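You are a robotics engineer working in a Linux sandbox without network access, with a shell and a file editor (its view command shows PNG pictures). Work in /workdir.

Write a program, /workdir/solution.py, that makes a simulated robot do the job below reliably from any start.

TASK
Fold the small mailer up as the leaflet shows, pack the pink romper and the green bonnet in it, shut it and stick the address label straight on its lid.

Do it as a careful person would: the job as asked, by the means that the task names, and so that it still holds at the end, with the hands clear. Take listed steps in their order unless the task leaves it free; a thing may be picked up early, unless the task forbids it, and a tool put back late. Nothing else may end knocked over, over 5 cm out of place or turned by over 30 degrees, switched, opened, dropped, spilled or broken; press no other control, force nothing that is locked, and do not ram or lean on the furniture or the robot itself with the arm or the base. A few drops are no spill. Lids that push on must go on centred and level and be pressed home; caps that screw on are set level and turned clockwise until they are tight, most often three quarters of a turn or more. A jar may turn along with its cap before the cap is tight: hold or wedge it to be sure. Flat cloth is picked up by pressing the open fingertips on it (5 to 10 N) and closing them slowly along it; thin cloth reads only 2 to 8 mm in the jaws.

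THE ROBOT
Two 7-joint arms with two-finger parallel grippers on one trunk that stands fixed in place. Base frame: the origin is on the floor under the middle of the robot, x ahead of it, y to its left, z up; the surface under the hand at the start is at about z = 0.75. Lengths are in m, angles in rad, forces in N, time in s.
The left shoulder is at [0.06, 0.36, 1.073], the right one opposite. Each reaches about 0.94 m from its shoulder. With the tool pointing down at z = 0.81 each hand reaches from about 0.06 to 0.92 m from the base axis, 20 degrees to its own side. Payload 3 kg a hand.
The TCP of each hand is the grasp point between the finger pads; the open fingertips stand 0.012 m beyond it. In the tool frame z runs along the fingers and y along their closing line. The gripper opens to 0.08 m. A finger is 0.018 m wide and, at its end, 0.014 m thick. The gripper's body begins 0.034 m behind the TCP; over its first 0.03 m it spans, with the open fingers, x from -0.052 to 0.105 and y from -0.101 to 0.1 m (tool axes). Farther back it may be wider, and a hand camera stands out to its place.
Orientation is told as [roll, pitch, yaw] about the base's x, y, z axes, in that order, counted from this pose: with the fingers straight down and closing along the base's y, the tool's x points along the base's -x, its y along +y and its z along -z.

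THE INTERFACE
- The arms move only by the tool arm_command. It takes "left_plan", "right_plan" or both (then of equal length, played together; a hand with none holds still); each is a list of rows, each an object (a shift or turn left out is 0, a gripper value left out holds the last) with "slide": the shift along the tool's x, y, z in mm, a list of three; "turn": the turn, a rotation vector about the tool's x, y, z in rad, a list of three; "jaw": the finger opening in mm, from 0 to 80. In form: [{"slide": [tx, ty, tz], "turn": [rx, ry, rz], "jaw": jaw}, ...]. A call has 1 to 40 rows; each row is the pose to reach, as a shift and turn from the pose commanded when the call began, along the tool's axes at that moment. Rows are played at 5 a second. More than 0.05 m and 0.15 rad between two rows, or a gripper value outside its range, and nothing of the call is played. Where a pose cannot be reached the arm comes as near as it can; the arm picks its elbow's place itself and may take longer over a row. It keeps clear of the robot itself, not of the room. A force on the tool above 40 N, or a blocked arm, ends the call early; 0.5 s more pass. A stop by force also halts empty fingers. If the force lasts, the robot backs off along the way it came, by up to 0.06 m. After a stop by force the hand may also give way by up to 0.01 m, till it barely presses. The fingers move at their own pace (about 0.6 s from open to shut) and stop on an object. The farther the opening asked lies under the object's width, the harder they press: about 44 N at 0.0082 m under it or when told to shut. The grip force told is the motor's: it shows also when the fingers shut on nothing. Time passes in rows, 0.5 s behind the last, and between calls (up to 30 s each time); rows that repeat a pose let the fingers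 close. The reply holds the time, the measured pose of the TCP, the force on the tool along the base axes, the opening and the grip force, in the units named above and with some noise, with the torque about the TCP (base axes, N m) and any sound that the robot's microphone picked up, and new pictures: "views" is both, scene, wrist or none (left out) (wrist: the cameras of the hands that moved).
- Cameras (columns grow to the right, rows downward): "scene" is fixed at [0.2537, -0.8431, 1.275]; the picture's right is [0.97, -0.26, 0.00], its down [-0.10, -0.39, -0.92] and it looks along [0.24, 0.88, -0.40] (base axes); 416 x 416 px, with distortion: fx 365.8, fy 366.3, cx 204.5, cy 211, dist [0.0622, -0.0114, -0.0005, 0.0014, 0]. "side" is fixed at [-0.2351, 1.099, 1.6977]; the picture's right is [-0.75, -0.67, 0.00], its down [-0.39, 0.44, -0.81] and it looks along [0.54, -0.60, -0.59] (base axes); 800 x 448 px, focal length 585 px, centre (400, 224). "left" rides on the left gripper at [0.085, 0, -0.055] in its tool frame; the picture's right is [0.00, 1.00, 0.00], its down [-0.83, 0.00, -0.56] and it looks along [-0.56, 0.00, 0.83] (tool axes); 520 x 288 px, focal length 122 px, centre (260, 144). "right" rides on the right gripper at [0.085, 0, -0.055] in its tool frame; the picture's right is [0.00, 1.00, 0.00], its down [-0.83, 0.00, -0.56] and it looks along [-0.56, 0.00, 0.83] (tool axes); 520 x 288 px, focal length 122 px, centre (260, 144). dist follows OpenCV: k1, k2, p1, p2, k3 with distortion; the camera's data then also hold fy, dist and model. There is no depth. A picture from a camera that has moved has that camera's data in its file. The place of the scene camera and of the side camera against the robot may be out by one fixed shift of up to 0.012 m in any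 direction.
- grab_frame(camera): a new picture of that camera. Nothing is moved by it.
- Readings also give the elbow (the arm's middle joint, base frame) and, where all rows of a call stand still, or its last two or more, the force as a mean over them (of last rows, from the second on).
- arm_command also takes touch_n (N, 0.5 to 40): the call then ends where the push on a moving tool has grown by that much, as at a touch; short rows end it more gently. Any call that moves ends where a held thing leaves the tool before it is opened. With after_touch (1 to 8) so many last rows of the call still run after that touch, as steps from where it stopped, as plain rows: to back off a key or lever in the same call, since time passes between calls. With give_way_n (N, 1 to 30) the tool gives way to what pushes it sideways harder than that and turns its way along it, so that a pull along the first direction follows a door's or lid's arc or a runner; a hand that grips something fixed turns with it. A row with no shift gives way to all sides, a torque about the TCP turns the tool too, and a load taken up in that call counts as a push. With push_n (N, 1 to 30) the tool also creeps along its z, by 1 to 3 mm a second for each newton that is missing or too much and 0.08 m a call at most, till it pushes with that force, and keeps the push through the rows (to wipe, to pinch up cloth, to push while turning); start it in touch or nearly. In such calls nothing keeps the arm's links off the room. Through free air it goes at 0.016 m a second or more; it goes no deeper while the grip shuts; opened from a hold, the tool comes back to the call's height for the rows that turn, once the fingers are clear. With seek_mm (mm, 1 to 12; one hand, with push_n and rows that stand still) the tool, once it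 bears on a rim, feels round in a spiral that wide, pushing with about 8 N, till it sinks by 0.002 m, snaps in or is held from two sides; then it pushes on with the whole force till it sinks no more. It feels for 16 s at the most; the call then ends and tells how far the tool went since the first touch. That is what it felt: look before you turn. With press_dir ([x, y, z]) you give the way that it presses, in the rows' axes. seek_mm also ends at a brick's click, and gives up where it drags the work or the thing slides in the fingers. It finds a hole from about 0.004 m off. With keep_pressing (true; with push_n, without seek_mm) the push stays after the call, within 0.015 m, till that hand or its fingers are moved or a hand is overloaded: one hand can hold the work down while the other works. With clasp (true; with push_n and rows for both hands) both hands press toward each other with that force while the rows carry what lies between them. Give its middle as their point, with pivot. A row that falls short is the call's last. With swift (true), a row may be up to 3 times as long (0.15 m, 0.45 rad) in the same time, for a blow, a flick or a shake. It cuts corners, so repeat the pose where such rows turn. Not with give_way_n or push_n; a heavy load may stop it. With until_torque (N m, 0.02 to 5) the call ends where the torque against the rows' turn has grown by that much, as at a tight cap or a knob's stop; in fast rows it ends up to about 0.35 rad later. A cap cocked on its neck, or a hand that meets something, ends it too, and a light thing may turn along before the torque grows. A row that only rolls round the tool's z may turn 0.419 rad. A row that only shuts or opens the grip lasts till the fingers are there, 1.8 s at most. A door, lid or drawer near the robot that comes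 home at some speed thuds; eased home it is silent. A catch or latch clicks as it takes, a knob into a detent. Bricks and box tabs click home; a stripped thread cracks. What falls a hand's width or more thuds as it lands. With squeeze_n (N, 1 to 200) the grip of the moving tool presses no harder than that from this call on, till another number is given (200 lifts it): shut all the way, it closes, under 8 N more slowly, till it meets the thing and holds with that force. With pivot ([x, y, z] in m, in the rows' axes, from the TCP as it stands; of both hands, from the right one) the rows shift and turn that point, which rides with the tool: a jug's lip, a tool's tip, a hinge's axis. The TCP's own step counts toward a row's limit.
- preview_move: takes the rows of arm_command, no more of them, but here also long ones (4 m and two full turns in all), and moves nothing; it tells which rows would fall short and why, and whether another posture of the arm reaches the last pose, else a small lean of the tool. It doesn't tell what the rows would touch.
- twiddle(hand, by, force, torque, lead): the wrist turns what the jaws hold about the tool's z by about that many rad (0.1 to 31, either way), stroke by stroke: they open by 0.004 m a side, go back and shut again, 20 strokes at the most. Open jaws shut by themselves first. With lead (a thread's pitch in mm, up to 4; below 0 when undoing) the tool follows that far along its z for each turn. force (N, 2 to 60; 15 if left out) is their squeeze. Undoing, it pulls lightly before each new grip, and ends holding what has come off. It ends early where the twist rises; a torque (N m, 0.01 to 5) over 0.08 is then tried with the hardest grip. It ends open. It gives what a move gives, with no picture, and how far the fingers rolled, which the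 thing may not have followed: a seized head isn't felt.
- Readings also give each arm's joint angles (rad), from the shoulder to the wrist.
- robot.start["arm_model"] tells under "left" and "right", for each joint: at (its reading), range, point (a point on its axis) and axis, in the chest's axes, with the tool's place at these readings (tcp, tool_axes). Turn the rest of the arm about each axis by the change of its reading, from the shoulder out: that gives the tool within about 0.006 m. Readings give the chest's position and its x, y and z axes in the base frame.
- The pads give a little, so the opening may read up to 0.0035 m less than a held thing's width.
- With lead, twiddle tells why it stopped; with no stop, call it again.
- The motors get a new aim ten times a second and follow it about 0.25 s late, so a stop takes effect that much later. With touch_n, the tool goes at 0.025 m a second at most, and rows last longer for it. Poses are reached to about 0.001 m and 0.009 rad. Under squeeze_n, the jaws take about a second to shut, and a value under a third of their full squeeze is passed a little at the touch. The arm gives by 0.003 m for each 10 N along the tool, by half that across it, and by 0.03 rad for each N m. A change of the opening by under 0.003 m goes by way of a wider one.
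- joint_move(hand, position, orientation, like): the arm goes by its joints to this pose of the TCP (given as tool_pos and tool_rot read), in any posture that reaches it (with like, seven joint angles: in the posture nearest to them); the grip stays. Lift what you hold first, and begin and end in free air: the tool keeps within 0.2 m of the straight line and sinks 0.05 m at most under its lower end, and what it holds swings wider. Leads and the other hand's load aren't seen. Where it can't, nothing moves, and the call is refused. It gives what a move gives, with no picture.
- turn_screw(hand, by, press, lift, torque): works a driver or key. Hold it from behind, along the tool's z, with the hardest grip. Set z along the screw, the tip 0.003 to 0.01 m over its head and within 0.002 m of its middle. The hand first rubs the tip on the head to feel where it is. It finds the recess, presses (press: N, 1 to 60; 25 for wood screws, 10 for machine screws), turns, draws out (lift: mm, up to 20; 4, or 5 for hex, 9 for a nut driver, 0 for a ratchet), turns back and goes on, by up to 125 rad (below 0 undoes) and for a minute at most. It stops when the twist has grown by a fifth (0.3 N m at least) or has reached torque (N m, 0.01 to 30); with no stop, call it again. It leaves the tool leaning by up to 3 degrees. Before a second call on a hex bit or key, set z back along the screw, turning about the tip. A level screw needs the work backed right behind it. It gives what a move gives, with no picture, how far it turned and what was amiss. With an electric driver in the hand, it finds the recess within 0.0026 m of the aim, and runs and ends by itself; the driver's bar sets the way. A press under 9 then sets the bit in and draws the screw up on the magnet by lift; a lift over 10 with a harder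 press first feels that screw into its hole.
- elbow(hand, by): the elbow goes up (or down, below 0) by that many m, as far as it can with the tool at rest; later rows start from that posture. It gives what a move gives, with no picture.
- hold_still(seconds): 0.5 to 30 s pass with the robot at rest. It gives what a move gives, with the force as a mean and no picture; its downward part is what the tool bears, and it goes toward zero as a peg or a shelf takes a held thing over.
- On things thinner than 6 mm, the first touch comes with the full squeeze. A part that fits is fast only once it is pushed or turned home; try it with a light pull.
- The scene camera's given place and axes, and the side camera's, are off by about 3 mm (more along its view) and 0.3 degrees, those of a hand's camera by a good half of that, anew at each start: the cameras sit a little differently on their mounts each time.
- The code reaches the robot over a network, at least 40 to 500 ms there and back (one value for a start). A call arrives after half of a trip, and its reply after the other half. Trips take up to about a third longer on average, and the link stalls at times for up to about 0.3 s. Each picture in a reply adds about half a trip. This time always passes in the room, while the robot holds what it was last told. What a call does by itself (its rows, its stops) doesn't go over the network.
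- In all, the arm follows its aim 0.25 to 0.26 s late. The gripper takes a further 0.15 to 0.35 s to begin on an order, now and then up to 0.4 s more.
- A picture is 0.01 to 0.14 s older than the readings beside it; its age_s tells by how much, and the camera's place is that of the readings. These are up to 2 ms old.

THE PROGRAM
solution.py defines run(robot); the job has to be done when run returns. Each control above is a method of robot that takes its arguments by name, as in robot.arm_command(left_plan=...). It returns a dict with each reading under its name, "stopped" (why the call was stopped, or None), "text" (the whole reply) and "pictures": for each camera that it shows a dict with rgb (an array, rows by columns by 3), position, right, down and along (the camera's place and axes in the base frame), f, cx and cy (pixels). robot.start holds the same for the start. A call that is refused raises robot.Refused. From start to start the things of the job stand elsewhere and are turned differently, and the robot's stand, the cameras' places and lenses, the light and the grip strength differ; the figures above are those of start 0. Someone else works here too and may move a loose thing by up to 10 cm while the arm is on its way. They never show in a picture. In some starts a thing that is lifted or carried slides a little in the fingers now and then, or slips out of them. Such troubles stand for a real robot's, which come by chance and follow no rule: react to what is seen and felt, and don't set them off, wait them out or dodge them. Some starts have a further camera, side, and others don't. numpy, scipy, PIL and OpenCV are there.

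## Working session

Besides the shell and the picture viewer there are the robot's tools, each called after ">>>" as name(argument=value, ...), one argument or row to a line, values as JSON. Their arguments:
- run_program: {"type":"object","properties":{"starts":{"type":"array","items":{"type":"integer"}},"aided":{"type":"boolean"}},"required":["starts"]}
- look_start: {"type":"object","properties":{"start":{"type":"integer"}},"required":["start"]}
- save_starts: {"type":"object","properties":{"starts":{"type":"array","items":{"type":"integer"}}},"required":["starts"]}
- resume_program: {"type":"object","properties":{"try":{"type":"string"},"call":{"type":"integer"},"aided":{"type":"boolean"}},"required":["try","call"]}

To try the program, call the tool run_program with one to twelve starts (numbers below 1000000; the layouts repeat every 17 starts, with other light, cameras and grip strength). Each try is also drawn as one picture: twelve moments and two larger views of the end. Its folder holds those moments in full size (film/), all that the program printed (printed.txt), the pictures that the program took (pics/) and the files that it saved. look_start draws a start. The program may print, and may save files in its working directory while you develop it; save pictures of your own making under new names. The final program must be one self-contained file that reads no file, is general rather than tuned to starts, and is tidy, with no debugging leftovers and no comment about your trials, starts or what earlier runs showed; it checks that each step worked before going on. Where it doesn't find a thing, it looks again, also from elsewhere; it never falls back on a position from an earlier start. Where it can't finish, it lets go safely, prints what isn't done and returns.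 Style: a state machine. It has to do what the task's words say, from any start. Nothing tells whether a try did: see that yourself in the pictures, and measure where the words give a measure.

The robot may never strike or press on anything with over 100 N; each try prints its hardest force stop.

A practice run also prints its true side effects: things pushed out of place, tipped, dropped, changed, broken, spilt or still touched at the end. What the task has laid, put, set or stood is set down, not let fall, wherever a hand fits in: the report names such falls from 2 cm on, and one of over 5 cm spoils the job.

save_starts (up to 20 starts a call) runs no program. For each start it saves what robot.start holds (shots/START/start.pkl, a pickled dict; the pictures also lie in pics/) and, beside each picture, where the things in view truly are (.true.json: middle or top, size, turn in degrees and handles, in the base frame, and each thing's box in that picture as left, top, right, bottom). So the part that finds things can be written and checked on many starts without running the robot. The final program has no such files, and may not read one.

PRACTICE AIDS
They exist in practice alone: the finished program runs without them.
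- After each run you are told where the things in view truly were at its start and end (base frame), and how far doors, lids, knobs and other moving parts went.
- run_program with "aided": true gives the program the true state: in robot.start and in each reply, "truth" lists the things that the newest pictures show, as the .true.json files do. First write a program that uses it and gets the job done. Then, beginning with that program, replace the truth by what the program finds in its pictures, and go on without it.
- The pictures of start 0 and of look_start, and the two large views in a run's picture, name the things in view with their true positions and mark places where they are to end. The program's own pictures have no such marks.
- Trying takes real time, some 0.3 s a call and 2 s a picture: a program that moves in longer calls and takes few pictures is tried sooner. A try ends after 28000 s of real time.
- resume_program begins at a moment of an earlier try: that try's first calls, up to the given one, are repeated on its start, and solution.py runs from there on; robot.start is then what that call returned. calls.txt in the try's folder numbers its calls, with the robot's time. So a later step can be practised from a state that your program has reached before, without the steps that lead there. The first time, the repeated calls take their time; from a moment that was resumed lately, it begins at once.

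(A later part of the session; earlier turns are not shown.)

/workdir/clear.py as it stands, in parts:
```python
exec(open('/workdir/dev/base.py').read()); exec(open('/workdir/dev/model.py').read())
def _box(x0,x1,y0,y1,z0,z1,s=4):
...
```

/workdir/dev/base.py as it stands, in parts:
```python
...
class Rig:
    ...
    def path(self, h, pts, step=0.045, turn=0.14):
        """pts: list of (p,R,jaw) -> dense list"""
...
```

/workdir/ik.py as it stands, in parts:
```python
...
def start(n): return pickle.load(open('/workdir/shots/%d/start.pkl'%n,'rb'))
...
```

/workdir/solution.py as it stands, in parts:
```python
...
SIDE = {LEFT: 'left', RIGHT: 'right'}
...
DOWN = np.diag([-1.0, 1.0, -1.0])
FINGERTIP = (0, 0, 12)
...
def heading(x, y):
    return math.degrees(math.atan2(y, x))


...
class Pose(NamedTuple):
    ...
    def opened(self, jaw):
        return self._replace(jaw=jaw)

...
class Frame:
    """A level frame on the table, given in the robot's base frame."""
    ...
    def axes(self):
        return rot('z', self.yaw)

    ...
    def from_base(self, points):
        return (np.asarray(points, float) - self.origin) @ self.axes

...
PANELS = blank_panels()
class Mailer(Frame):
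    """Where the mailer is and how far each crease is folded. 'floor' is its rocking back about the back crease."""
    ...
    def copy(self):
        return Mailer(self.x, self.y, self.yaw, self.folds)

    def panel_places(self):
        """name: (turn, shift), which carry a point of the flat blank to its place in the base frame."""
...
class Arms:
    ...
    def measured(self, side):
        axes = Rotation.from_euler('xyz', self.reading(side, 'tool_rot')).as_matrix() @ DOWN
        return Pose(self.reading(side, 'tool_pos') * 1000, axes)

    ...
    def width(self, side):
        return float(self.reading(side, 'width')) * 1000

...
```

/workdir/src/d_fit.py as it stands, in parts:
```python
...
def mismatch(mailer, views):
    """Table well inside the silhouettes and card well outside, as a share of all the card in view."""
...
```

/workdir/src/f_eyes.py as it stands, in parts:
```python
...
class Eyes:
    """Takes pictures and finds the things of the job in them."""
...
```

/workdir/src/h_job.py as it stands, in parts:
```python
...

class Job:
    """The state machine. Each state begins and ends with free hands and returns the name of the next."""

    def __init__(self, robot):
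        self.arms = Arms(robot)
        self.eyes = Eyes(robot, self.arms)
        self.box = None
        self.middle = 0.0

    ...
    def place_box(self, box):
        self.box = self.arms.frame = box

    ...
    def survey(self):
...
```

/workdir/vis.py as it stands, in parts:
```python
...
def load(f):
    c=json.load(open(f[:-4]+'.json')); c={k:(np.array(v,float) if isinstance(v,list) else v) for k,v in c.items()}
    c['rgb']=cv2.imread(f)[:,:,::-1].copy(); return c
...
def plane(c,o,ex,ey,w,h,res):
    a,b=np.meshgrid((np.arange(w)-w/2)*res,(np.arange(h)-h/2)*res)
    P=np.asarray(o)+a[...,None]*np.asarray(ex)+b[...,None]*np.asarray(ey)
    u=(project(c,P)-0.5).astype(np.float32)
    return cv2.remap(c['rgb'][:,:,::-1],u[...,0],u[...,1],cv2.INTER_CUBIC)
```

```bash
cd /workdir && cat dev/base.py && cat dev/data.py && cat dev/survey.py && cat mont.py
```

```text
import math
import numpy as np
import cv2
from scipy.spatial.transform import Rotation as Rot, Slerp

DOWN = np.diag([-1.0, 1.0, -1.0])

def rot(axis, deg):
    a = np.asarray({'x': (1, 0, 0), 'y': (0, 1, 0), 'z': (0, 0, 1)}[axis] if isinstance(axis, str) else axis, float)
    return Rot.from_rotvec(a / np.linalg.norm(a) * math.radians(deg)).as_matrix()

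class Rig:
    def __init__(self, robot):
        self.robot = robot
        self.last = robot.start
        self.cmd = {}
        self.jaw = {}
        for h in ('left', 'right'):
            self.sync(h)
            self.jaw[h] = min(80.0, self.last[h + '_width'] * 1000)
    def pose(self, h):
        return np.array(self.last[h + '_tool_pos']), Rot.from_euler('xyz', self.last[h + '_tool_rot']).as_matrix() @ DOWN
    def sync(self, h):
        self.cmd[h] = self.pose(h)
    def path(self, h, pts, step=0.045, turn=0.14):
        """pts: list of (p,R,jaw) -> dense list"""
        p0, R0 = self.cmd[h]; j0 = self.jaw[h]
        out = []
        for w in pts:
            p, R, j = (list(w) + [None, None])[:3]
            p = p0 if p is None else np.asarray(p, float)
            R = R0 if R is None else R
            j = j0 if j is None else j
            rv = Rot.from_matrix(R0.T @ R).as_rotvec()
            n = max(1, math.ceil(np.linalg.norm(p - p0) / step - 1e-6), math.ceil(np.linalg.norm(rv) / turn - 1e-6))
            for k in range(1, n + 1):
                out.append((p0 + (p - p0) * k / n, R0 @ Rot.from_rotvec(rv * k / n).as_matrix(), j))
            p0, R0, j0 = p, R, j
        return out
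    def play(self, paths, views=None, **kw):
        n = max(len(p) for p in paths.values())
        paths = {h: p + [p[-1]] * (n - len(p)) for h, p in paths.items()}
        for a in range(0, n, 40):
            args = dict(kw)
            for h, p in paths.items():
                p0, R0 = self.cmd[h]
                args[h + '_plan'] = [{'slide': (R0.T @ (q - p0) * 1000).round(3).tolist(),
                                      'turn': Rot.from_matrix(R0.T @ R).as_rotvec().round(5).tolist(), 'jaw': float(j)} for q, R, j in p[a:a + 40]]
            if views and a + 40 >= n: args['views'] = views
            self.last = self.robot.arm_command(**args)
            for h, p in paths.items():
                q, R, j = p[a:a + 40][-1]
                self.cmd[h] = (q, R); self.jaw[h] = j
                short = h + ' hand out of reach' in self.last['text']
                if short: print('SHORT', [l for l in self.last['text'].split('\n') if 'reach' in l])
                if short or 'push_n' in kw or 'give_way_n' in kw: self.sync(h)
            if self.last['stopped']:
                for h in self.cmd: self.sync(h)
            if self.last['stopped'] or 'out of reach' in self.last['text']: break
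        return self.last
    def go(self, h, pts, step=0.045, turn=0.14, **kw):
        return self.play({h: self.path(h, pts, step, turn)}, **kw)
    def both(self, lp, rp, step=0.045, turn=0.14, **kw):
        return self.play({'left': self.path('left', lp, step, turn), 'right': self.path('right', rp, step, turn)}, **kw)

def tool(yaw=0.0, pitch=0.0, roll=0.0):
    return rot('z', yaw) @ rot('y', pitch) @ rot('x', roll) @ DOWN

class Dev(Rig):
    """development helpers (aided)"""
    def truth(self):
        return {t['name'].replace('small mailer ', ''): t for t in self.last.get('truth', [])}
    def frame(self, o=None, yaw=None):
        T = self.truth()
        if o is None:
            o = T['small mailer']['centre']; yaw = T['small mailer']['yaw'] + 90
        self.o = np.array([o[0], o[1], 0.75]); self.B = rot('z', yaw)
    def P(self, x, y, z): return self.o + self.B @ np.array([x, y, z]) / 1000
    def tip(self, xyz, R, jaw=None, off=(0, 0, 12)):
        R = self.B @ R
        return (self.P(*xyz) - R @ np.array(off) / 1000, R, jaw)
    def where(self, h, off=(0, 0, 12)):
        p, R = self.pose(h)
        return self.B.T @ (p + R @ np.array(off) / 1000 - self.o) * 1000
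    def say(self, tag, hs='lr'):
        hs = [h for h in ('left', 'right') if h[0] in hs]
        open('log.txt', 'a').write('## %s\n%s\n' % (tag, self.last['text']))
        s = '%s t=%.0f' % (tag, self.last['t'])
        for h in hs:
            s += ' %s(%.1f %.1f %.1f) F(%.1f %.1f %.1f) w%.1f g%.0f' % (h[0], *self.where(h), *(self.B.T @ self.last[h + '_wrist_force']), self.last[h + '_width'] * 1000, self.last[h + '_finger_force'])
        if self.last['stopped']: s += ' STOP ' + str(self.last['stopped'])[11:130]
        for l in self.last['text'].split('\n'):
            if 'sound' in l or 'click' in l or 'heard' in l: s += ' | ' + l
        print(s)
    def look(self, tag='', cams=('side',)):
        T = {}
        keep = self.last
        for c in cams:
            self.last = self.robot.grab_frame(camera=c); T.update(self.truth())
        self.last = keep
        ab = lambda n: ''.join(w[0] for w in n.split())
        s = ' '.join('%s=%.0f' % (ab(n), t['now']) for n, t in sorted(T.items()) if 'now' in t and n != 'front flap' and abs(t['now']) > 0.6)
        if 'small mailer' in T:
            m = T['small mailer']; s += ' box%s yaw%.0f tilt%d' % (np.round(self.B.T @ (np.array(m['centre']) - self.o) * 1000).tolist(), m['yaw'] + 90, m['tilt'])
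        print('  LOOK', tag, s)
        return T

TRUE_NAME = {'small mailer': 'floor', 'front wall': 'front', 'back wall': 'back', 'lid': 'lid', 'tuck flap': 'tuck'}
for _s in ('left', 'right'):
    for _a, _b in (('front ear', 'front ear'), ('back ear', 'back ear'), ('lid wing', 'wing'), ('outer wall', 'outer'), ('wall top', 'top'), ('inner wall', 'inner')):
        TRUE_NAME[_s + ' ' + _a] = _s + ' ' + _b

def refit(g, T):
    """box pose from the true hinge pivots that ride on the floor"""
    ref = {'small mailer': (0, 0), 'front wall': (-48.5, 0), 'back wall': (48.5, 0), 'left outer wall': (0, 103.3), 'right outer wall': (0, -103.3)}
    for s, k in (('left', 1), ('right', -1)):
        if abs(T.get(s + ' outer wall', {'now': 9})['now']) < 3: ref[s + ' wall top'] = (0, 168.3 * k); ref[s + ' inner wall'] = (0, 175.3 * k)
    A = np.array([ref[n] for n in ref if n in T], float); W = np.array([T[n].get('pivot', T[n]['centre'])[:2] for n in ref if n in T]) * 1000
    if len(A) == 0: print('refit: nothing seen'); return
    a, w = A - A.mean(0), W - W.mean(0)
    yaw = math.degrees(math.atan2((a[:, 0] * w[:, 1] - a[:, 1] * w[:, 0]).sum(), (a * w).sum())) if len(A) > 2 else T['small mailer']['yaw'] + 90
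    g.frame((W.mean(0) - rot('z', yaw)[:2, :2] @ A.mean(0)) / 1000, yaw)
    print('  frame %.4f %.4f %.1f n=%d' % (g.o[0], g.o[1], yaw, len(A)))
STILL = [(None,)]

def moment(g, h, point, axis):
    """torque on the tool about a line of the box frame"""
    p, _ = g.pose(h)
    return float((np.array(g.last[h + '_wrist_torque']) + np.cross(p - g.P(*point), g.last[h + '_wrist_force'])) @ (g.B @ np.array(axis, float)))

sd = lambda a: math.sin(math.radians(a))
cd = lambda a: math.cos(math.radians(a))
HAND = {1: 'left', -1: 'right'}
class Halt(Exception): pass
def aim(s, yaw=0, lean=0, tilt=0):
    """lean: hand's top toward the robot; tilt: hand's top toward its own side"""
    return rot('x', -s * tilt) @ rot('y', -lean) @ rot('z', s * yaw) @ DOWN
def at(g, s, xyz, R, jaw=None, off=(0, 0, 12)):
    return g.tip((xyz[0], s * xyz[1], xyz[2]), R, jaw, (off[0], s * off[1], off[2]))
def mv(g, s, pts, tag=None, must=True, **kw):
    g.go(HAND[s], pts, **kw)
    bad = must and (g.last['stopped'] or 'out of reach' in g.last['text'])
    if tag or bad: g.say(tag or 'BAD', HAND[s][0])
    if bad: raise Halt
def mv2(g, pts, tag=None, must=True, **kw):
    g.both(pts[1], pts[-1], **kw)
    bad = must and (g.last['stopped'] or 'out of reach' in g.last['text'])
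    if tag or bad: g.say(tag or 'BAD')
    if bad: raise Halt
def press(g, s, n=20):
    R = g.cmd[HAND[s]][1]
    mv(g, s, STILL * 5, 'pin', push_n=n, keep_pressing=True, press_dir=(R.T @ [0, 0, -1]).round(4).tolist())
def unpin(g, s):
    mv(g, s, [rel(g, s, (0, 0, 16))] + STILL * 2); p = g.cmd[HAND[s]][0]; g.sync(HAND[s]); print('unpin off', np.round((g.cmd[HAND[s]][0] - p) * 1000, 1))
def rel(g, s, d, jaw=None):
    p, R = g.cmd[HAND[s]]
    return (p + g.B @ np.array([d[0], s * d[1], d[2]]) / 1000, R, jaw)
def script(robot, o, yaw, *steps):
    g = Dev(robot); g.frame(o, yaw)
    try:
        for f in steps: f(g)
    except Halt: print('halted'); g.look('', ('side', 'left', 'right'))
    print('FRAME', g.o[:2].round(4), round(math.degrees(math.atan2(g.B[1, 0], g.B[0, 0])), 2))
import json, glob, cv2, numpy as np, os, re
def picture(f):
    c=json.load(open(f[:-4]+'.json')); c['rgb']=cv2.imread(f)[:,:,::-1].copy(); return c
def survey(n,run='061'):
    d='/workdir/runs/%s_start%d/'%(run,n); log=json.load(open(d+'log.json'))
    F=[f for f in sorted(glob.glob(d+'pics/*.png')) if '/000_' not in f]
    T={}
    for e in log: T.update({t['name'].replace('small mailer ',''):t for t in e[2]})
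    return [(e[0],e[1],picture(f)) for e,f in zip(log,F)],T
def true_flat(T):
    ref={'small mailer':(0,0),'front wall':(-81,0),'back wall':(81,0),'lid':(160.25,0),'tuck flap':(236,0)}
    piv={'front wall':(-48.5,0),'back wall':(48.5,0),'lid':(113.5,0),'tuck flap':(207,0),'small mailer':(0,0)}
    for s,k in(('left',1),('right',-1)): piv.update({s+' outer wall':(0,103.3*k),s+' wall top':(0,168.3*k),s+' inner wall':(0,175.3*k)})
    A=np.array([piv[n] for n in piv if n in T],float); W=np.array([T[n].get('pivot',T[n]['centre'])[:2] for n in piv if n in T])*1000
    a,w=A-A.mean(0),W-W.mean(0); y=np.arctan2((a[:,0]*w[:,1]-a[:,1]*w[:,0]).sum(),(a*w).sum()); R=np.array([[np.cos(y),-np.sin(y)],[np.sin(y),np.cos(y)]])
    return (*(W.mean(0)-R@A.mean(0)),np.degrees(y))
SURV=[0,10,2,11,7,3,12,9,5,13,1,16]
import json
def run(robot):
    arms=Arms(robot); log=[]
    def shot(tag,cams=('left','right')):
        for c in cams:
            r=robot.grab_frame(camera=c); log.append((tag,c,r.get('truth')))
    for s in SIDE: arms.home(s)
    arms.move_both({s:[Pose(np.array([470.,170,270]),attitude(0,-30),0)] for s in SIDE},settle=2)
    shot('high',('left','right','scene'))
    T={}
    for e in log: T.update({t['name']:t for t in e[2]})
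    m=T['small mailer']; box=Mailer(m['centre'][0]*1000,m['centre'][1]*1000,m['yaw']+90); arms.frame=box
    try:
        arms.move_both({s:[tip_at((20,170,170),attitude(0,-30))] for s in SIDE},settle=2); shot('near'); print(arms.reply['left_joint angles'],arms.reply['right_joint angles'])
        arms.move_both({s:[tip_at((70,200,170),attitude(60,-10))] for s in SIDE},settle=2); shot('turned')
        arms.move_both({s:[tip_at((70,200,40),attitude(60))] for s in SIDE},settle=2); shot('low'); print(arms.reply['left_joint angles'],arms.reply['right_joint angles'])
        for s in SIDE:
            arms.move(s,tip_at((70,200,7),attitude(60)),settle=1); arms.move(s,tip_at((70,200,-6),attitude(60)),step=2,touch_n=3); arms.move(s,settle=2); print('z',arms.actual(s).point().round(1),arms.force(s).round(1))
        arms.move_both({s:[tip_at((70,200,170),attitude(60))] for s in SIDE},settle=2); shot('again')
    except Trouble as e: print('TROUBLE',e,arms.reply['text'][:300])
    json.dump(log,open('log.json','w'))
import sys, cv2, numpy as np
def mont(files, out, cols=2, scale=1.0, labels=True):
    ims=[cv2.imread(f) if isinstance(f,str) else f for f in files]
    ims=[cv2.resize(i,None,fx=scale,fy=scale,interpolation=cv2.INTER_CUBIC if scale>1 else cv2.INTER_AREA) for i in ims]
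    h=max(i.shape[0] for i in ims); w=max(i.shape[1] for i in ims)
    rows=(len(ims)+cols-1)//cols
    M=np.zeros((rows*h,cols*w,3),np.uint8)
    for k,i in enumerate(ims):
        r,c=divmod(k,cols); M[r*h:r*h+i.shape[0],c*w:c*w+i.shape[1]]=i
        if labels and isinstance(files[k],str):
            cv2.putText(M,'/'.join(files[k].split('/')[-3:]),(c*w+4,r*h+14),0,0.45,(0,0,255),1)
    cv2.imwrite(out,M)
if __name__=='__main__':
    mont(sys.argv[4:],sys.argv[1],int(sys.argv[2]),float(sys.argv[3]))
```

```bash
cd /workdir && ls runs | tail -30; ls runs/*061* | head; ls runs/*061*/* | head -40
```

```text
055_start1
055_start3
055_start9
056_start1
056_start15
056_start16
056_start5
057_start1
057_start15
057_start5
058_start0
058_start3
058_start5
059_start10
059_start16
059_start5
060_start10
060_start14
061_start0
061_start1
061_start10
061_start11
061_start12
061_start13
061_start16
061_start2
061_start3
061_start5
061_start7
061_start9
runs/061_start0:
calls.txt
film
film.png
log.json
pics
printed.txt
solution.py

runs/061_start1:
runs/061_start0/calls.txt
runs/061_start0/film.png
runs/061_start0/log.json
runs/061_start0/printed.txt
runs/061_start0/solution.py
runs/061_start1/calls.txt
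runs/061_start1/film.png
runs/061_start1/log.json
runs/061_start1/printed.txt
runs/061_start1/solution.py
runs/061_start10/calls.txt
runs/061_start10/film.png
runs/061_start10/log.json
runs/061_start10/printed.txt
runs/061_start10/solution.py
runs/061_start11/calls.txt
runs/061_start11/film.png
runs/061_start11/log.json
runs/061_start11/printed.txt
runs/061_start11/solution.py
runs/061_start12/calls.txt
runs/061_start12/film.png
runs/061_start12/log.json
runs/061_start12/printed.txt
runs/061_start12/solution.py
runs/061_start13/calls.txt
runs/061_start13/film.png
runs/061_start13/log.json
runs/061_start13/printed.txt
runs/061_start13/solution.py
runs/061_start16/calls.txt
runs/061_start16/film.png
runs/061_start16/log.json
runs/061_start16/printed.txt
runs/061_start16/solution.py
runs/061_start2/calls.txt
runs/061_start2/film.png
runs/061_start2/log.json
runs/061_start2/printed.txt
runs/061_start2/solution.py
```

```bash
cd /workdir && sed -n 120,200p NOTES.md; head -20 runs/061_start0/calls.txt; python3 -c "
import json
L=json.load(open('runs/061_start0/log.json'))
for t in L[2][2]: print(t)
"; cat runs/061_start0/printed.txt | tail -20
```

```text
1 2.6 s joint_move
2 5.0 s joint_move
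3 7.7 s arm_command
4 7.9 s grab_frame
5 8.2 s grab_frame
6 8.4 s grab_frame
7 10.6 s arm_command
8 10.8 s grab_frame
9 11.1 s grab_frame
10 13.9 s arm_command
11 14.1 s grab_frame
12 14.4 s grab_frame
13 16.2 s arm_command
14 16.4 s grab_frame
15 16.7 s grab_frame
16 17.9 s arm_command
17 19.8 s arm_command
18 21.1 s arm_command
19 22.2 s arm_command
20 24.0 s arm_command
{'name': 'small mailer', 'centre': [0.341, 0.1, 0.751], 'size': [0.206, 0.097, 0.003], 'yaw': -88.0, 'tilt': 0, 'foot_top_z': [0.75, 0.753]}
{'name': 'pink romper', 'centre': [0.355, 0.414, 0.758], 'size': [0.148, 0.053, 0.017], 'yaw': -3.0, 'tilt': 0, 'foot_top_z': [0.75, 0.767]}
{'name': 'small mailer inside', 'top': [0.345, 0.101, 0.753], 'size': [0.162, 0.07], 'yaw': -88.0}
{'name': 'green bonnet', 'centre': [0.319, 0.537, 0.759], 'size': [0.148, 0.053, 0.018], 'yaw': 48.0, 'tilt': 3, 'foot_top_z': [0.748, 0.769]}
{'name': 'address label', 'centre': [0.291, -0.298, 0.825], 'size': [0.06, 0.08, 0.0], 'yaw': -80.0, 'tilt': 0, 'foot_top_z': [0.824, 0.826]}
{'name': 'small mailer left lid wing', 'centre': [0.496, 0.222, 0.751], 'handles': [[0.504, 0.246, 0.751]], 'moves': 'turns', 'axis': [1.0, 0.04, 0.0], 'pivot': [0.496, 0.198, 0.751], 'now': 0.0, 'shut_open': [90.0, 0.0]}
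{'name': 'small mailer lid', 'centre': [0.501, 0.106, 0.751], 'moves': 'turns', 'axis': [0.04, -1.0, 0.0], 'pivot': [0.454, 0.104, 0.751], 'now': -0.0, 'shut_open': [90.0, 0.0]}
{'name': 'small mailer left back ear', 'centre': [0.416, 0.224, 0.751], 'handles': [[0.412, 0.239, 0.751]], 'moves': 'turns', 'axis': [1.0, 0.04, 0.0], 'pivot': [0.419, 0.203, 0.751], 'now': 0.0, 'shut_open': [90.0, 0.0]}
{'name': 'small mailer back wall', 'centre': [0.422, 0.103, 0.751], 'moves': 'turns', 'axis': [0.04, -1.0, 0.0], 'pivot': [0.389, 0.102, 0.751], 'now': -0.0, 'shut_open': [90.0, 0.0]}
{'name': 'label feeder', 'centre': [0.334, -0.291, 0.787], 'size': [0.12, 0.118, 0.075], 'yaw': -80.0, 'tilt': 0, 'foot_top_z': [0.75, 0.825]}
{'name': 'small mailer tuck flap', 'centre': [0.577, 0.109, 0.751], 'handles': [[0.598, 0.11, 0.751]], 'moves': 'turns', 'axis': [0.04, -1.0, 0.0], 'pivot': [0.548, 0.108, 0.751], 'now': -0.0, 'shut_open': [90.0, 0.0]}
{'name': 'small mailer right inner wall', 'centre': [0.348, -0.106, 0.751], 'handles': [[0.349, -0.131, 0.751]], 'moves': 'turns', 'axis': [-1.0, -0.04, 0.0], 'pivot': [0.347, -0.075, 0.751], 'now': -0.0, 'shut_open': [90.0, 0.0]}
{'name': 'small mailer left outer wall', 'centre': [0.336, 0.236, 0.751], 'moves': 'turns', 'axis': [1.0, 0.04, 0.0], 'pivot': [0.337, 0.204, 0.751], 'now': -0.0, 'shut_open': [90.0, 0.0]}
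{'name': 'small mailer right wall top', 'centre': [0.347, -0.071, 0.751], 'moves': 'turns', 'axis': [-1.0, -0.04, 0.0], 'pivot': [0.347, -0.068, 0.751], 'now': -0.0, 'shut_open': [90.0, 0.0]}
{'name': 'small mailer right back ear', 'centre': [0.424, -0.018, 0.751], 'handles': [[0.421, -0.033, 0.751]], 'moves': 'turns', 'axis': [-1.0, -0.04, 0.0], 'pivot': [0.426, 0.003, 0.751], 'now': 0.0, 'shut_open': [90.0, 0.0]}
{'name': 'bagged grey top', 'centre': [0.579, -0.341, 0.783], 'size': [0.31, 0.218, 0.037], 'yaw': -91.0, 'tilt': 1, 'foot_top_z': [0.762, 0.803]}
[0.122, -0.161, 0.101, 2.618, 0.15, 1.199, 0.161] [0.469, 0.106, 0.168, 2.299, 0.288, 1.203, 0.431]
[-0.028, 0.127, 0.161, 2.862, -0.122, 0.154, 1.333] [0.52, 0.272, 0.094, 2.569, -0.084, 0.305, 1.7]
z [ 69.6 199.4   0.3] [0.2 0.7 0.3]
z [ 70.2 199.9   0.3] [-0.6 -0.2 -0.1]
```

```bash
cd /workdir && cat > dev/harness.py <<'EOF'


# ======================================================================================= development harness
import json, pickle, sys, time, traceback
TRUE_NAME = {'small mailer': 'floor', 'front wall': 'front', 'back wall': 'back', 'lid': 'lid', 'tuck flap': 'tuck'}
for _s in ('left', 'right'):
    for _a, _b in (('front ear', 'front ear'), ('back ear', 'back ear'), ('lid wing', 'wing'), ('outer wall', 'outer'), ('wall top', 'top'), ('inner wall', 'inner')):
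        TRUE_NAME[_s + ' ' + _a] = _s + ' ' + _b
_ab = lambda n: ''.join(w[0] for w in n.split()) if ' ' in n else n[:2]
def note(s): open('trace.txt', 'a').write(s + '\n')
def truth_of(r): return {t['name'].replace('small mailer ', ''): t for t in r.get('truth') or []}

def true_mailer(T, like):
    m = like.copy()
    for n, t in T.items():
        if n in TRUE_NAME and 'now' in t: m.folds[TRUE_NAME[n]] = t['now']
    if 'small mailer' in T: m.folds['floor'] = T['small mailer']['tilt']; m.yaw = (T['small mailer']['yaw'] + 180) % 180 - 90
    for _ in range(2):
        P = Mailer(0, 0, m.yaw, m.folds).panel_places(); A, W = [], []
        for n, t in T.items():
            k = TRUE_NAME.get(n)
            if k in ('floor', 'front', 'back', 'left outer', 'right outer') or (k and 'ear' not in k and 'wing' not in k and abs(m.folds[PANELS[k][0]]) < 1 and abs(m.folds[PANELS[PANELS[k][0]][0] or 'floor']) < 1 and m.folds['floor'] < 1 and m.folds['back'] < 1):
                h = PANELS[k][1]; A.append((P[k][0] @ (*h, 1.25) + P[k][1])[:2]); W.append(np.array(t.get('pivot', t['centre'])[:2]) * 1000)
        if not A: return m
        A, W = np.array(A), np.array(W); a, w = A - A.mean(0), W - W.mean(0)
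        m.x, m.y = W.mean(0) - A.mean(0)
        if len(A) > 2: m.yaw += math.degrees(math.atan2((a[:, 0] * w[:, 1] - a[:, 1] * w[:, 0]).sum(), (a * w).sum()))
    return m

def folds_text(T):
    s = ' '.join('%s%.0f' % (_ab(TRUE_NAME[n]), t['now']) for n, t in sorted(T.items(), key=lambda p: TRUE_NAME.get(p[0], '')) if n in TRUE_NAME and 'now' in t and abs(t['now']) > 0.6)
    if 'small mailer' in T:
        m = T['small mailer']; s += ' box(%.0f %.0f %.0f) y%.0f t%d' % (*(np.array(m['centre']) * 1000 - (0, 0, 751)), (m['yaw'] + 180) % 180 - 90, m['tilt'])
    return s

class Proxy:
    def __init__(self, robot, calls):
        self._robot, self.start, self.Refused, self.calls, self.job = robot, robot.start, robot.Refused, calls, None
        self.T = {}; self.said = ''
    def __getattr__(self, name):
        f = getattr(self._robot, name)
        def call(**kw):
            where = []; fr = sys._getframe(1)
            while fr:
                if isinstance(fr.f_locals.get('self'), Job): where.append('%s:%d' % (fr.f_code.co_name, fr.f_lineno))
                fr = fr.f_back
            try: r = f(**kw)
            except self.Refused as e:
                note('   REFUSED %s %s' % (name, e)); raise
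            self.calls += 1
            self.T = truth_of(r)
            if name == 'grab_frame': self.frames.append((self.calls, kw['camera'], self.T)); return r
            s = '%d t%.0f %s %s' % (self.calls, r.get('t', 0), where[0] if where else '', '' if name == 'arm_command' else name)
            if name == 'preview_move': note(s + ' ' + r['text'][:200].replace('\n', ' ')); return r
            F = self.job.arms.frame
            for side, h in SIDE.items():
                R = Rotation.from_euler('xyz', r[h + '_tool_rot']).as_matrix() @ DOWN
                p = F.from_base(np.array(r[h + '_tool_pos']) * 1000 + R @ FINGERTIP); force = np.array(r[h + '_wrist_force']) @ F.axes
                if h + '_plan' in kw or kw.get('hand') == h or np.linalg.norm(force) > 2:
                    s += ' %s(%.1f %.1f %.1f)F(%.0f %.0f %.0f)w%.1f' % (h[0].upper() if h + '_plan' in kw else h[0], *p, *force, r[h + '_width'] * 1000)
            if r['stopped']: s += ' STOP ' + r['stopped'][:150]
            for l in r['text'].split('\n'):
                if 'heard' in l or 'out of reach' in l: s += ' | ' + l[:220]
            ft = folds_text(self.T)
            if ft != self.said: s += '  [' + ft + ']'; self.said = ft
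            note(s)
            return r
        return call

def plain(m): return m and (m.x, m.y, m.yaw, dict(getattr(m, 'folds', {})))

class DevEyes(Eyes):
    log = []
    def views(self, *cameras):
        self.robot.frames = []
        hands = [tuple(self.arms.measured(side).opened(self.arms.width(side))) for side in SIDE]
        views = super().views(*cameras)
        self.T = {}
        for v, (n, c, T) in zip(views, self.robot.frames):
            v.rec = (n, c, hands, v.mount.copy(), plain(self.table_edge)); self.T.update(T)
        self.last_views = views
        return views
    def record(self, kind, views, **kw):
        self.log.append(dict(kind=kind, state=self.robot.state, views=[v.rec for v in views], truth=self.T, **kw)); pickle.dump(self.log, open('looks.pkl', 'wb'))
    def calibrate(self, blank, views):
        got = super().calibrate(blank, views); self.record('calibrate', views, got=plain(got))
        if self.T:
            t = true_mailer(self.T, got); note('   CAL err %.1f %.1f %.1f' % (got.x - t.x, got.y - t.y, got.yaw - t.yaw))
        return got
    def mailer(self, expected, views, folds, *more, **kw):
        t0 = time.process_time()
        try: got = super().mailer(expected, views, folds, *more, **kw)
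        except Trouble as e:
            got = None; error = e
        self.record('mailer', views, expected=plain(expected), folds=folds, got=plain(got), more=(more, kw))
        s = '   LOOK %d %.1fs' % (views[0].rec[0], time.process_time() - t0)
        if not self.T:
            if not got: raise error
            note(s + ' (%.1f %.1f %.1f) mis %.3f ' % (got.x, got.y, got.yaw, mismatch(got, views)) + ' '.join('%s%.0f' % (_ab(n), got.folds[n]) for n in folds)); return got
        t = true_mailer(self.T, expected); bad = not got
        if got:
            e = (*(got.origin - t.origin)[:2], got.yaw - t.yaw); fe = {n: got.folds[n] - t.folds[n] for n in folds}
            s += ' err(%.1f %.1f %.1f) mis %.3f/%.3f ' % (*e, mismatch(got, views), mismatch(t, views)) + ' '.join('%s%+.0f' % (_ab(n), v) for n, v in fe.items())
            bad = math.hypot(*e[:2]) > 3.5 or abs(e[2]) > 1.5 or any(abs(v) > (5 if n in ('front', 'back', 'lid', 'floor') else 10) for n, v in fe.items())
        note(s + (' FALLBACK' if bad and FALL else '') + '  true(%.1f %.1f %.1f) %s' % (t.x, t.y, t.yaw, folds_text(self.T)))
        if bad and FALL: return Mailer(t.x, t.y, t.yaw, {**expected.folds, **{n: t.folds[n] for n in folds}})
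        if not got: raise error
        return got
    def garment(self, colour, near, span):
        got = super().garment(colour, near, span); self.record('garment', self.last_views, colour=colour, near=plain(near), span=span, got=got and plain(got[0]))
        t = self.T.get({'pink': 'pink romper', 'green': 'green bonnet'}[colour])
        note('   GARMENT %s got %s true %s' % (colour, got and np.round(plain(got[0])[:3]), t and (t['centre'], t['yaw'] - 90, t['tilt'])))
        return got
    def packed(self, colour, box):
        got = super().packed(colour, box); self.record('packed', self.last_views, colour=colour, box=plain(box), got=got)
        note('   PACKED %s %.0f %s' % (colour, got, [(np.round(box.from_base(np.array(t['centre']) * 1000)).tolist(), t['yaw'] - 90, t['tilt'], t['foot_top_z']) for n, t in self.T.items() if n in ('pink romper', 'green bonnet')]))
        return got
    def label(self, camera, plane, span, turn, height=0.0):
        got = super().label(camera, plane, span, turn, height); self.record('label', self.last_views, plane=(plane.origin, plane.axes), span=span, turn=turn, height=height, got=got)
        t = self.T.get('address label')
        note('   LABEL got %s true %s' % (got and np.round(got, 1), t and (np.round((np.array(t['centre']) * 1000 - plane.origin) @ plane.axes, 1).tolist(), round(t['yaw'] + 90 - heading(*plane.axes[:2, 0]), 1), t['tilt'])))
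        return got

def snapshot(job):
    keep = {k: v for k, v in vars(job).items() if k not in ('arms', 'eyes', 'box') and isinstance(v, (int, float, str, bool, dict, list, tuple))}
    return json.loads(json.dumps(dict(box=plain(job.box), mounts={c: m.tolist() for c, m in job.eyes.mounts.items()}, edge=plain(job.eyes.table_edge),
                jaws=[job.arms.aims[s].jaw for s in SIDE], keep=keep), default=float))

def run(robot):
    R = None
    if robot.start['t'] > 0:
        here = np.r_[robot.start['left_tool_pos'], robot.start['right_tool_pos']]
        R = min(RESUMES, key=lambda r: abs(r['t'] - robot.start['t']) * 0.001 + np.linalg.norm(here - r['at']))
    proxy = Proxy(robot, R['call'] if R else 0)
    job = proxy.job = Job(proxy); job.eyes = DevEyes(proxy, job.arms)
    if R:
        job.place_box(Mailer(*R['box'])); job.eyes.table_edge = Frame(*R['edge'][:3]); vars(job).update(R['keep'])
        for c, m in R['mounts'].items(): job.eyes.mounts[c][:] = m
        for s, j in zip(SIDE, R['jaws']): job.arms.aims[s] = job.arms.aims[s].opened(j)
    saved, clock = [], time.time()
    class Done(BaseException): pass
    def wrap(name):
        f = getattr(job, name)
        def state():
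            proxy.state = name; r = job.arms.reply
            note('== %s call %d t=%.0f wall %.0f' % (name, proxy.calls, r['t'], time.time() - clock))
            if job.box:
                saved.append(dict(snapshot(job), state=name, call=proxy.calls, t=r['t'], at=list(r['left_tool_pos']) + list(r['right_tool_pos']))); json.dump(saved, open('states.json', 'w'))
            if name == STOP_AT: raise Done
            try: return f()
            except Trouble as e:
                note('!! TROUBLE ' + str(e)); print('TROUBLE', name, proxy.calls, str(e)[:140])
                if not RECOVER: job.eyes.views(*ALL_CAMERAS); note('   ' + folds_text(job.eyes.T)); raise Done
                raise
        setattr(job, name, state)
    for name in STATE_NAMES: wrap(name)
    try: job.run(R['state']) if R else job.run()
    except Done: pass
    except Exception: note(traceback.format_exc()); print(traceback.format_exc()[-400:])
    print('END', proxy.state, 't=%.0f wall=%.0f' % (job.arms.reply['t'], time.time() - clock))
EOF
cat > build.py <<'EOF'
"""build.py [final] [stop=STATE] [fall=0] [recover=1] [resume=RUN:STATE[:k],...] [extra=file]"""
import sys, glob, json, re
opt = dict(a.split('=') if '=' in a else (a, 1) for a in sys.argv[1:])
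parts = [open(f).read().strip('\n') for f in sorted(glob.glob('/workdir/src/*.py'))]
src = parts[0]
for p in parts[1:]: src += ('\n\n' if p.startswith(' ') else '\n\n\n') + p
src += '\n'
if 'final' not in opt:
    R = []
    for spec in filter(None, opt.get('resume', '').split(',')):
        run, state, *k = spec.split(':'); d, = glob.glob('/workdir/runs/%s*/states.json' % run if '_' not in run else '/workdir/runs/%s/states.json' % run)
        s = [s for s in json.load(open(d)) if s['state'] == state][int(k[0]) if k else 0]; R.append(s); print(d.split('/')[-2], state, 'call', s['call'], 't', s['t'])
    names = sorted(set(re.findall(r"return '([a-z_]+)'", src[src.index('class Job'):])) | {'survey'})
    names = [n for n in names if 'def %s(self)' % n in src]
    src += open('/workdir/dev/harness.py').read() + '\nRESUMES = %r\nSTOP_AT = %r\nFALL = %s\nRECOVER = %s\nSTATE_NAMES = %r\n' % (R, opt.get('stop'), opt.get('fall', 1), opt.get('recover', 0), names)
    if 'extra' in opt: src += open(opt['extra']).read()
open('/workdir/solution.py', 'w').write(src)
compile(src, 'solution.py', 'exec')
EOF
cat > mock.py <<'EOF'
"""logic check: a robot that follows perfectly, with stubbed eyes"""
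import sys, os, numpy as np, importlib.util
from scipy.spatial.transform import Rotation as Rot
spec = importlib.util.spec_from_file_location('S', '/workdir/solution.py'); S = importlib.util.module_from_spec(spec); spec.loader.exec_module(S)
sys.path.insert(0, '/workdir/dev'); import data
os.makedirs('/tmp/mock', exist_ok=True); os.chdir('/tmp/mock'); open('trace.txt', 'w')
n = int(sys.argv[1]) if len(sys.argv) > 1 else 9
P, T = data.survey(n)
class Robot:
    class Refused(Exception): pass
    def __init__(s):
        s.t = 0; s.p = {'left': (np.array([.43, .54, .99]), S.DOWN), 'right': (np.array([.67, 0, 1.0]), S.DOWN)}; s.w = {'left': 80, 'right': 80}; s.f = 0; s.start = s.reply(); s.k = 0
    def reply(s, stopped=None):
        r = {'t': s.t, 'stopped': stopped, 'text': 'heard: click'}
        for h, (p, R) in s.p.items():
            r.update({h + '_tool_pos': p.tolist(), h + '_tool_rot': Rot.from_matrix(R @ S.DOWN).as_euler('xyz').tolist(), h + '_width': max(2.5, s.w[h]) / 1000, h + '_wrist_force': [0, 0, s.f], h + '_wrist_torque': [0, 0, 0], h + '_finger_force': 5, h + '_joint angles': [0] * 7})
        return r
    def arm_command(s, **kw):
        n = set()
        for h in s.p:
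            rows = kw.get(h + '_plan')
            if not rows: continue
            n.add(len(rows)); assert 1 <= len(rows) <= 40
            a, A = np.zeros(3), np.eye(3)
            for r in rows:
                b, B = np.array(r['slide']), Rot.from_rotvec(r['turn']).as_matrix()
                assert np.linalg.norm(b - a) <= 50 and Rot.from_matrix(A.T @ B).magnitude() <= .15; a, A = b, B
            p, R = s.p[h]; s.p[h] = (p + R @ a / 1000, R @ A); s.w[h] = rows[-1]['jaw']
        assert len(n) == 1
        s.t += n.pop() / 5 + .8
        if 'push_n' in kw: s.f = kw['push_n']
        return s.reply('the push grew by as much as was asked' if 'touch_n' in kw else None)
    def joint_move(s, hand, position, orientation, like):
        s.p[hand] = (np.array(position), Rot.from_euler('xyz', orientation).as_matrix() @ S.DOWN); s.t += 2.5; return s.reply()
    def hold_still(s, seconds): s.t += seconds; return s.reply()
    def preview_move(s, **kw): return {'text': 'fine'}
    def grab_frame(s, camera):
        s.t += .3
        order = {'left': [0, 3, 5], 'right': [1, 4, 6], 'scene': [2]}[camera]; s.k = getattr(s, camera, 0); setattr(s, camera, s.k + 1)
        return dict(s.reply(), pictures={camera: P[order[min(s.k, len(order) - 1)]][2]})
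def mailer(self, expected, views, folds, *a, **k): return expected.copy()
S.Eyes.mailer = mailer
S.find_garment = lambda view, colour, near, span: S.Frame(500, 330, -50)
S.Eyes.packed = lambda *a: 4000
S.find_label = lambda *a: (1, 1, 1)
S.run(Robot())
EOF
python3 build.py && python3 mock.py 9 && grep '==' /tmp/mock/trace.txt
```

```text
END rub_label t=813 wall=2
== survey call 0 t=0 wall 0
== overhang call 12 t=13 wall 1
== crease_back call 23 t=26 wall 1
== raise_front call 36 t=51 wall 1
== raise_back call 58 t=109 wall 1
== fold_right call 79 t=172 wall 1
== fold_left call 141 t=326 wall 1
== pack_romper call 198 t=470 wall 2
== pack_bonnet call 216 t=497 wall 2
== crease_flaps call 234 t=526 wall 2
== crease_right_wing call 264 t=603 wall 2
== shut call 281 t=657 wall 2
== label call 301 t=724 wall 2
== rub_label call 324 t=766 wall 2
```

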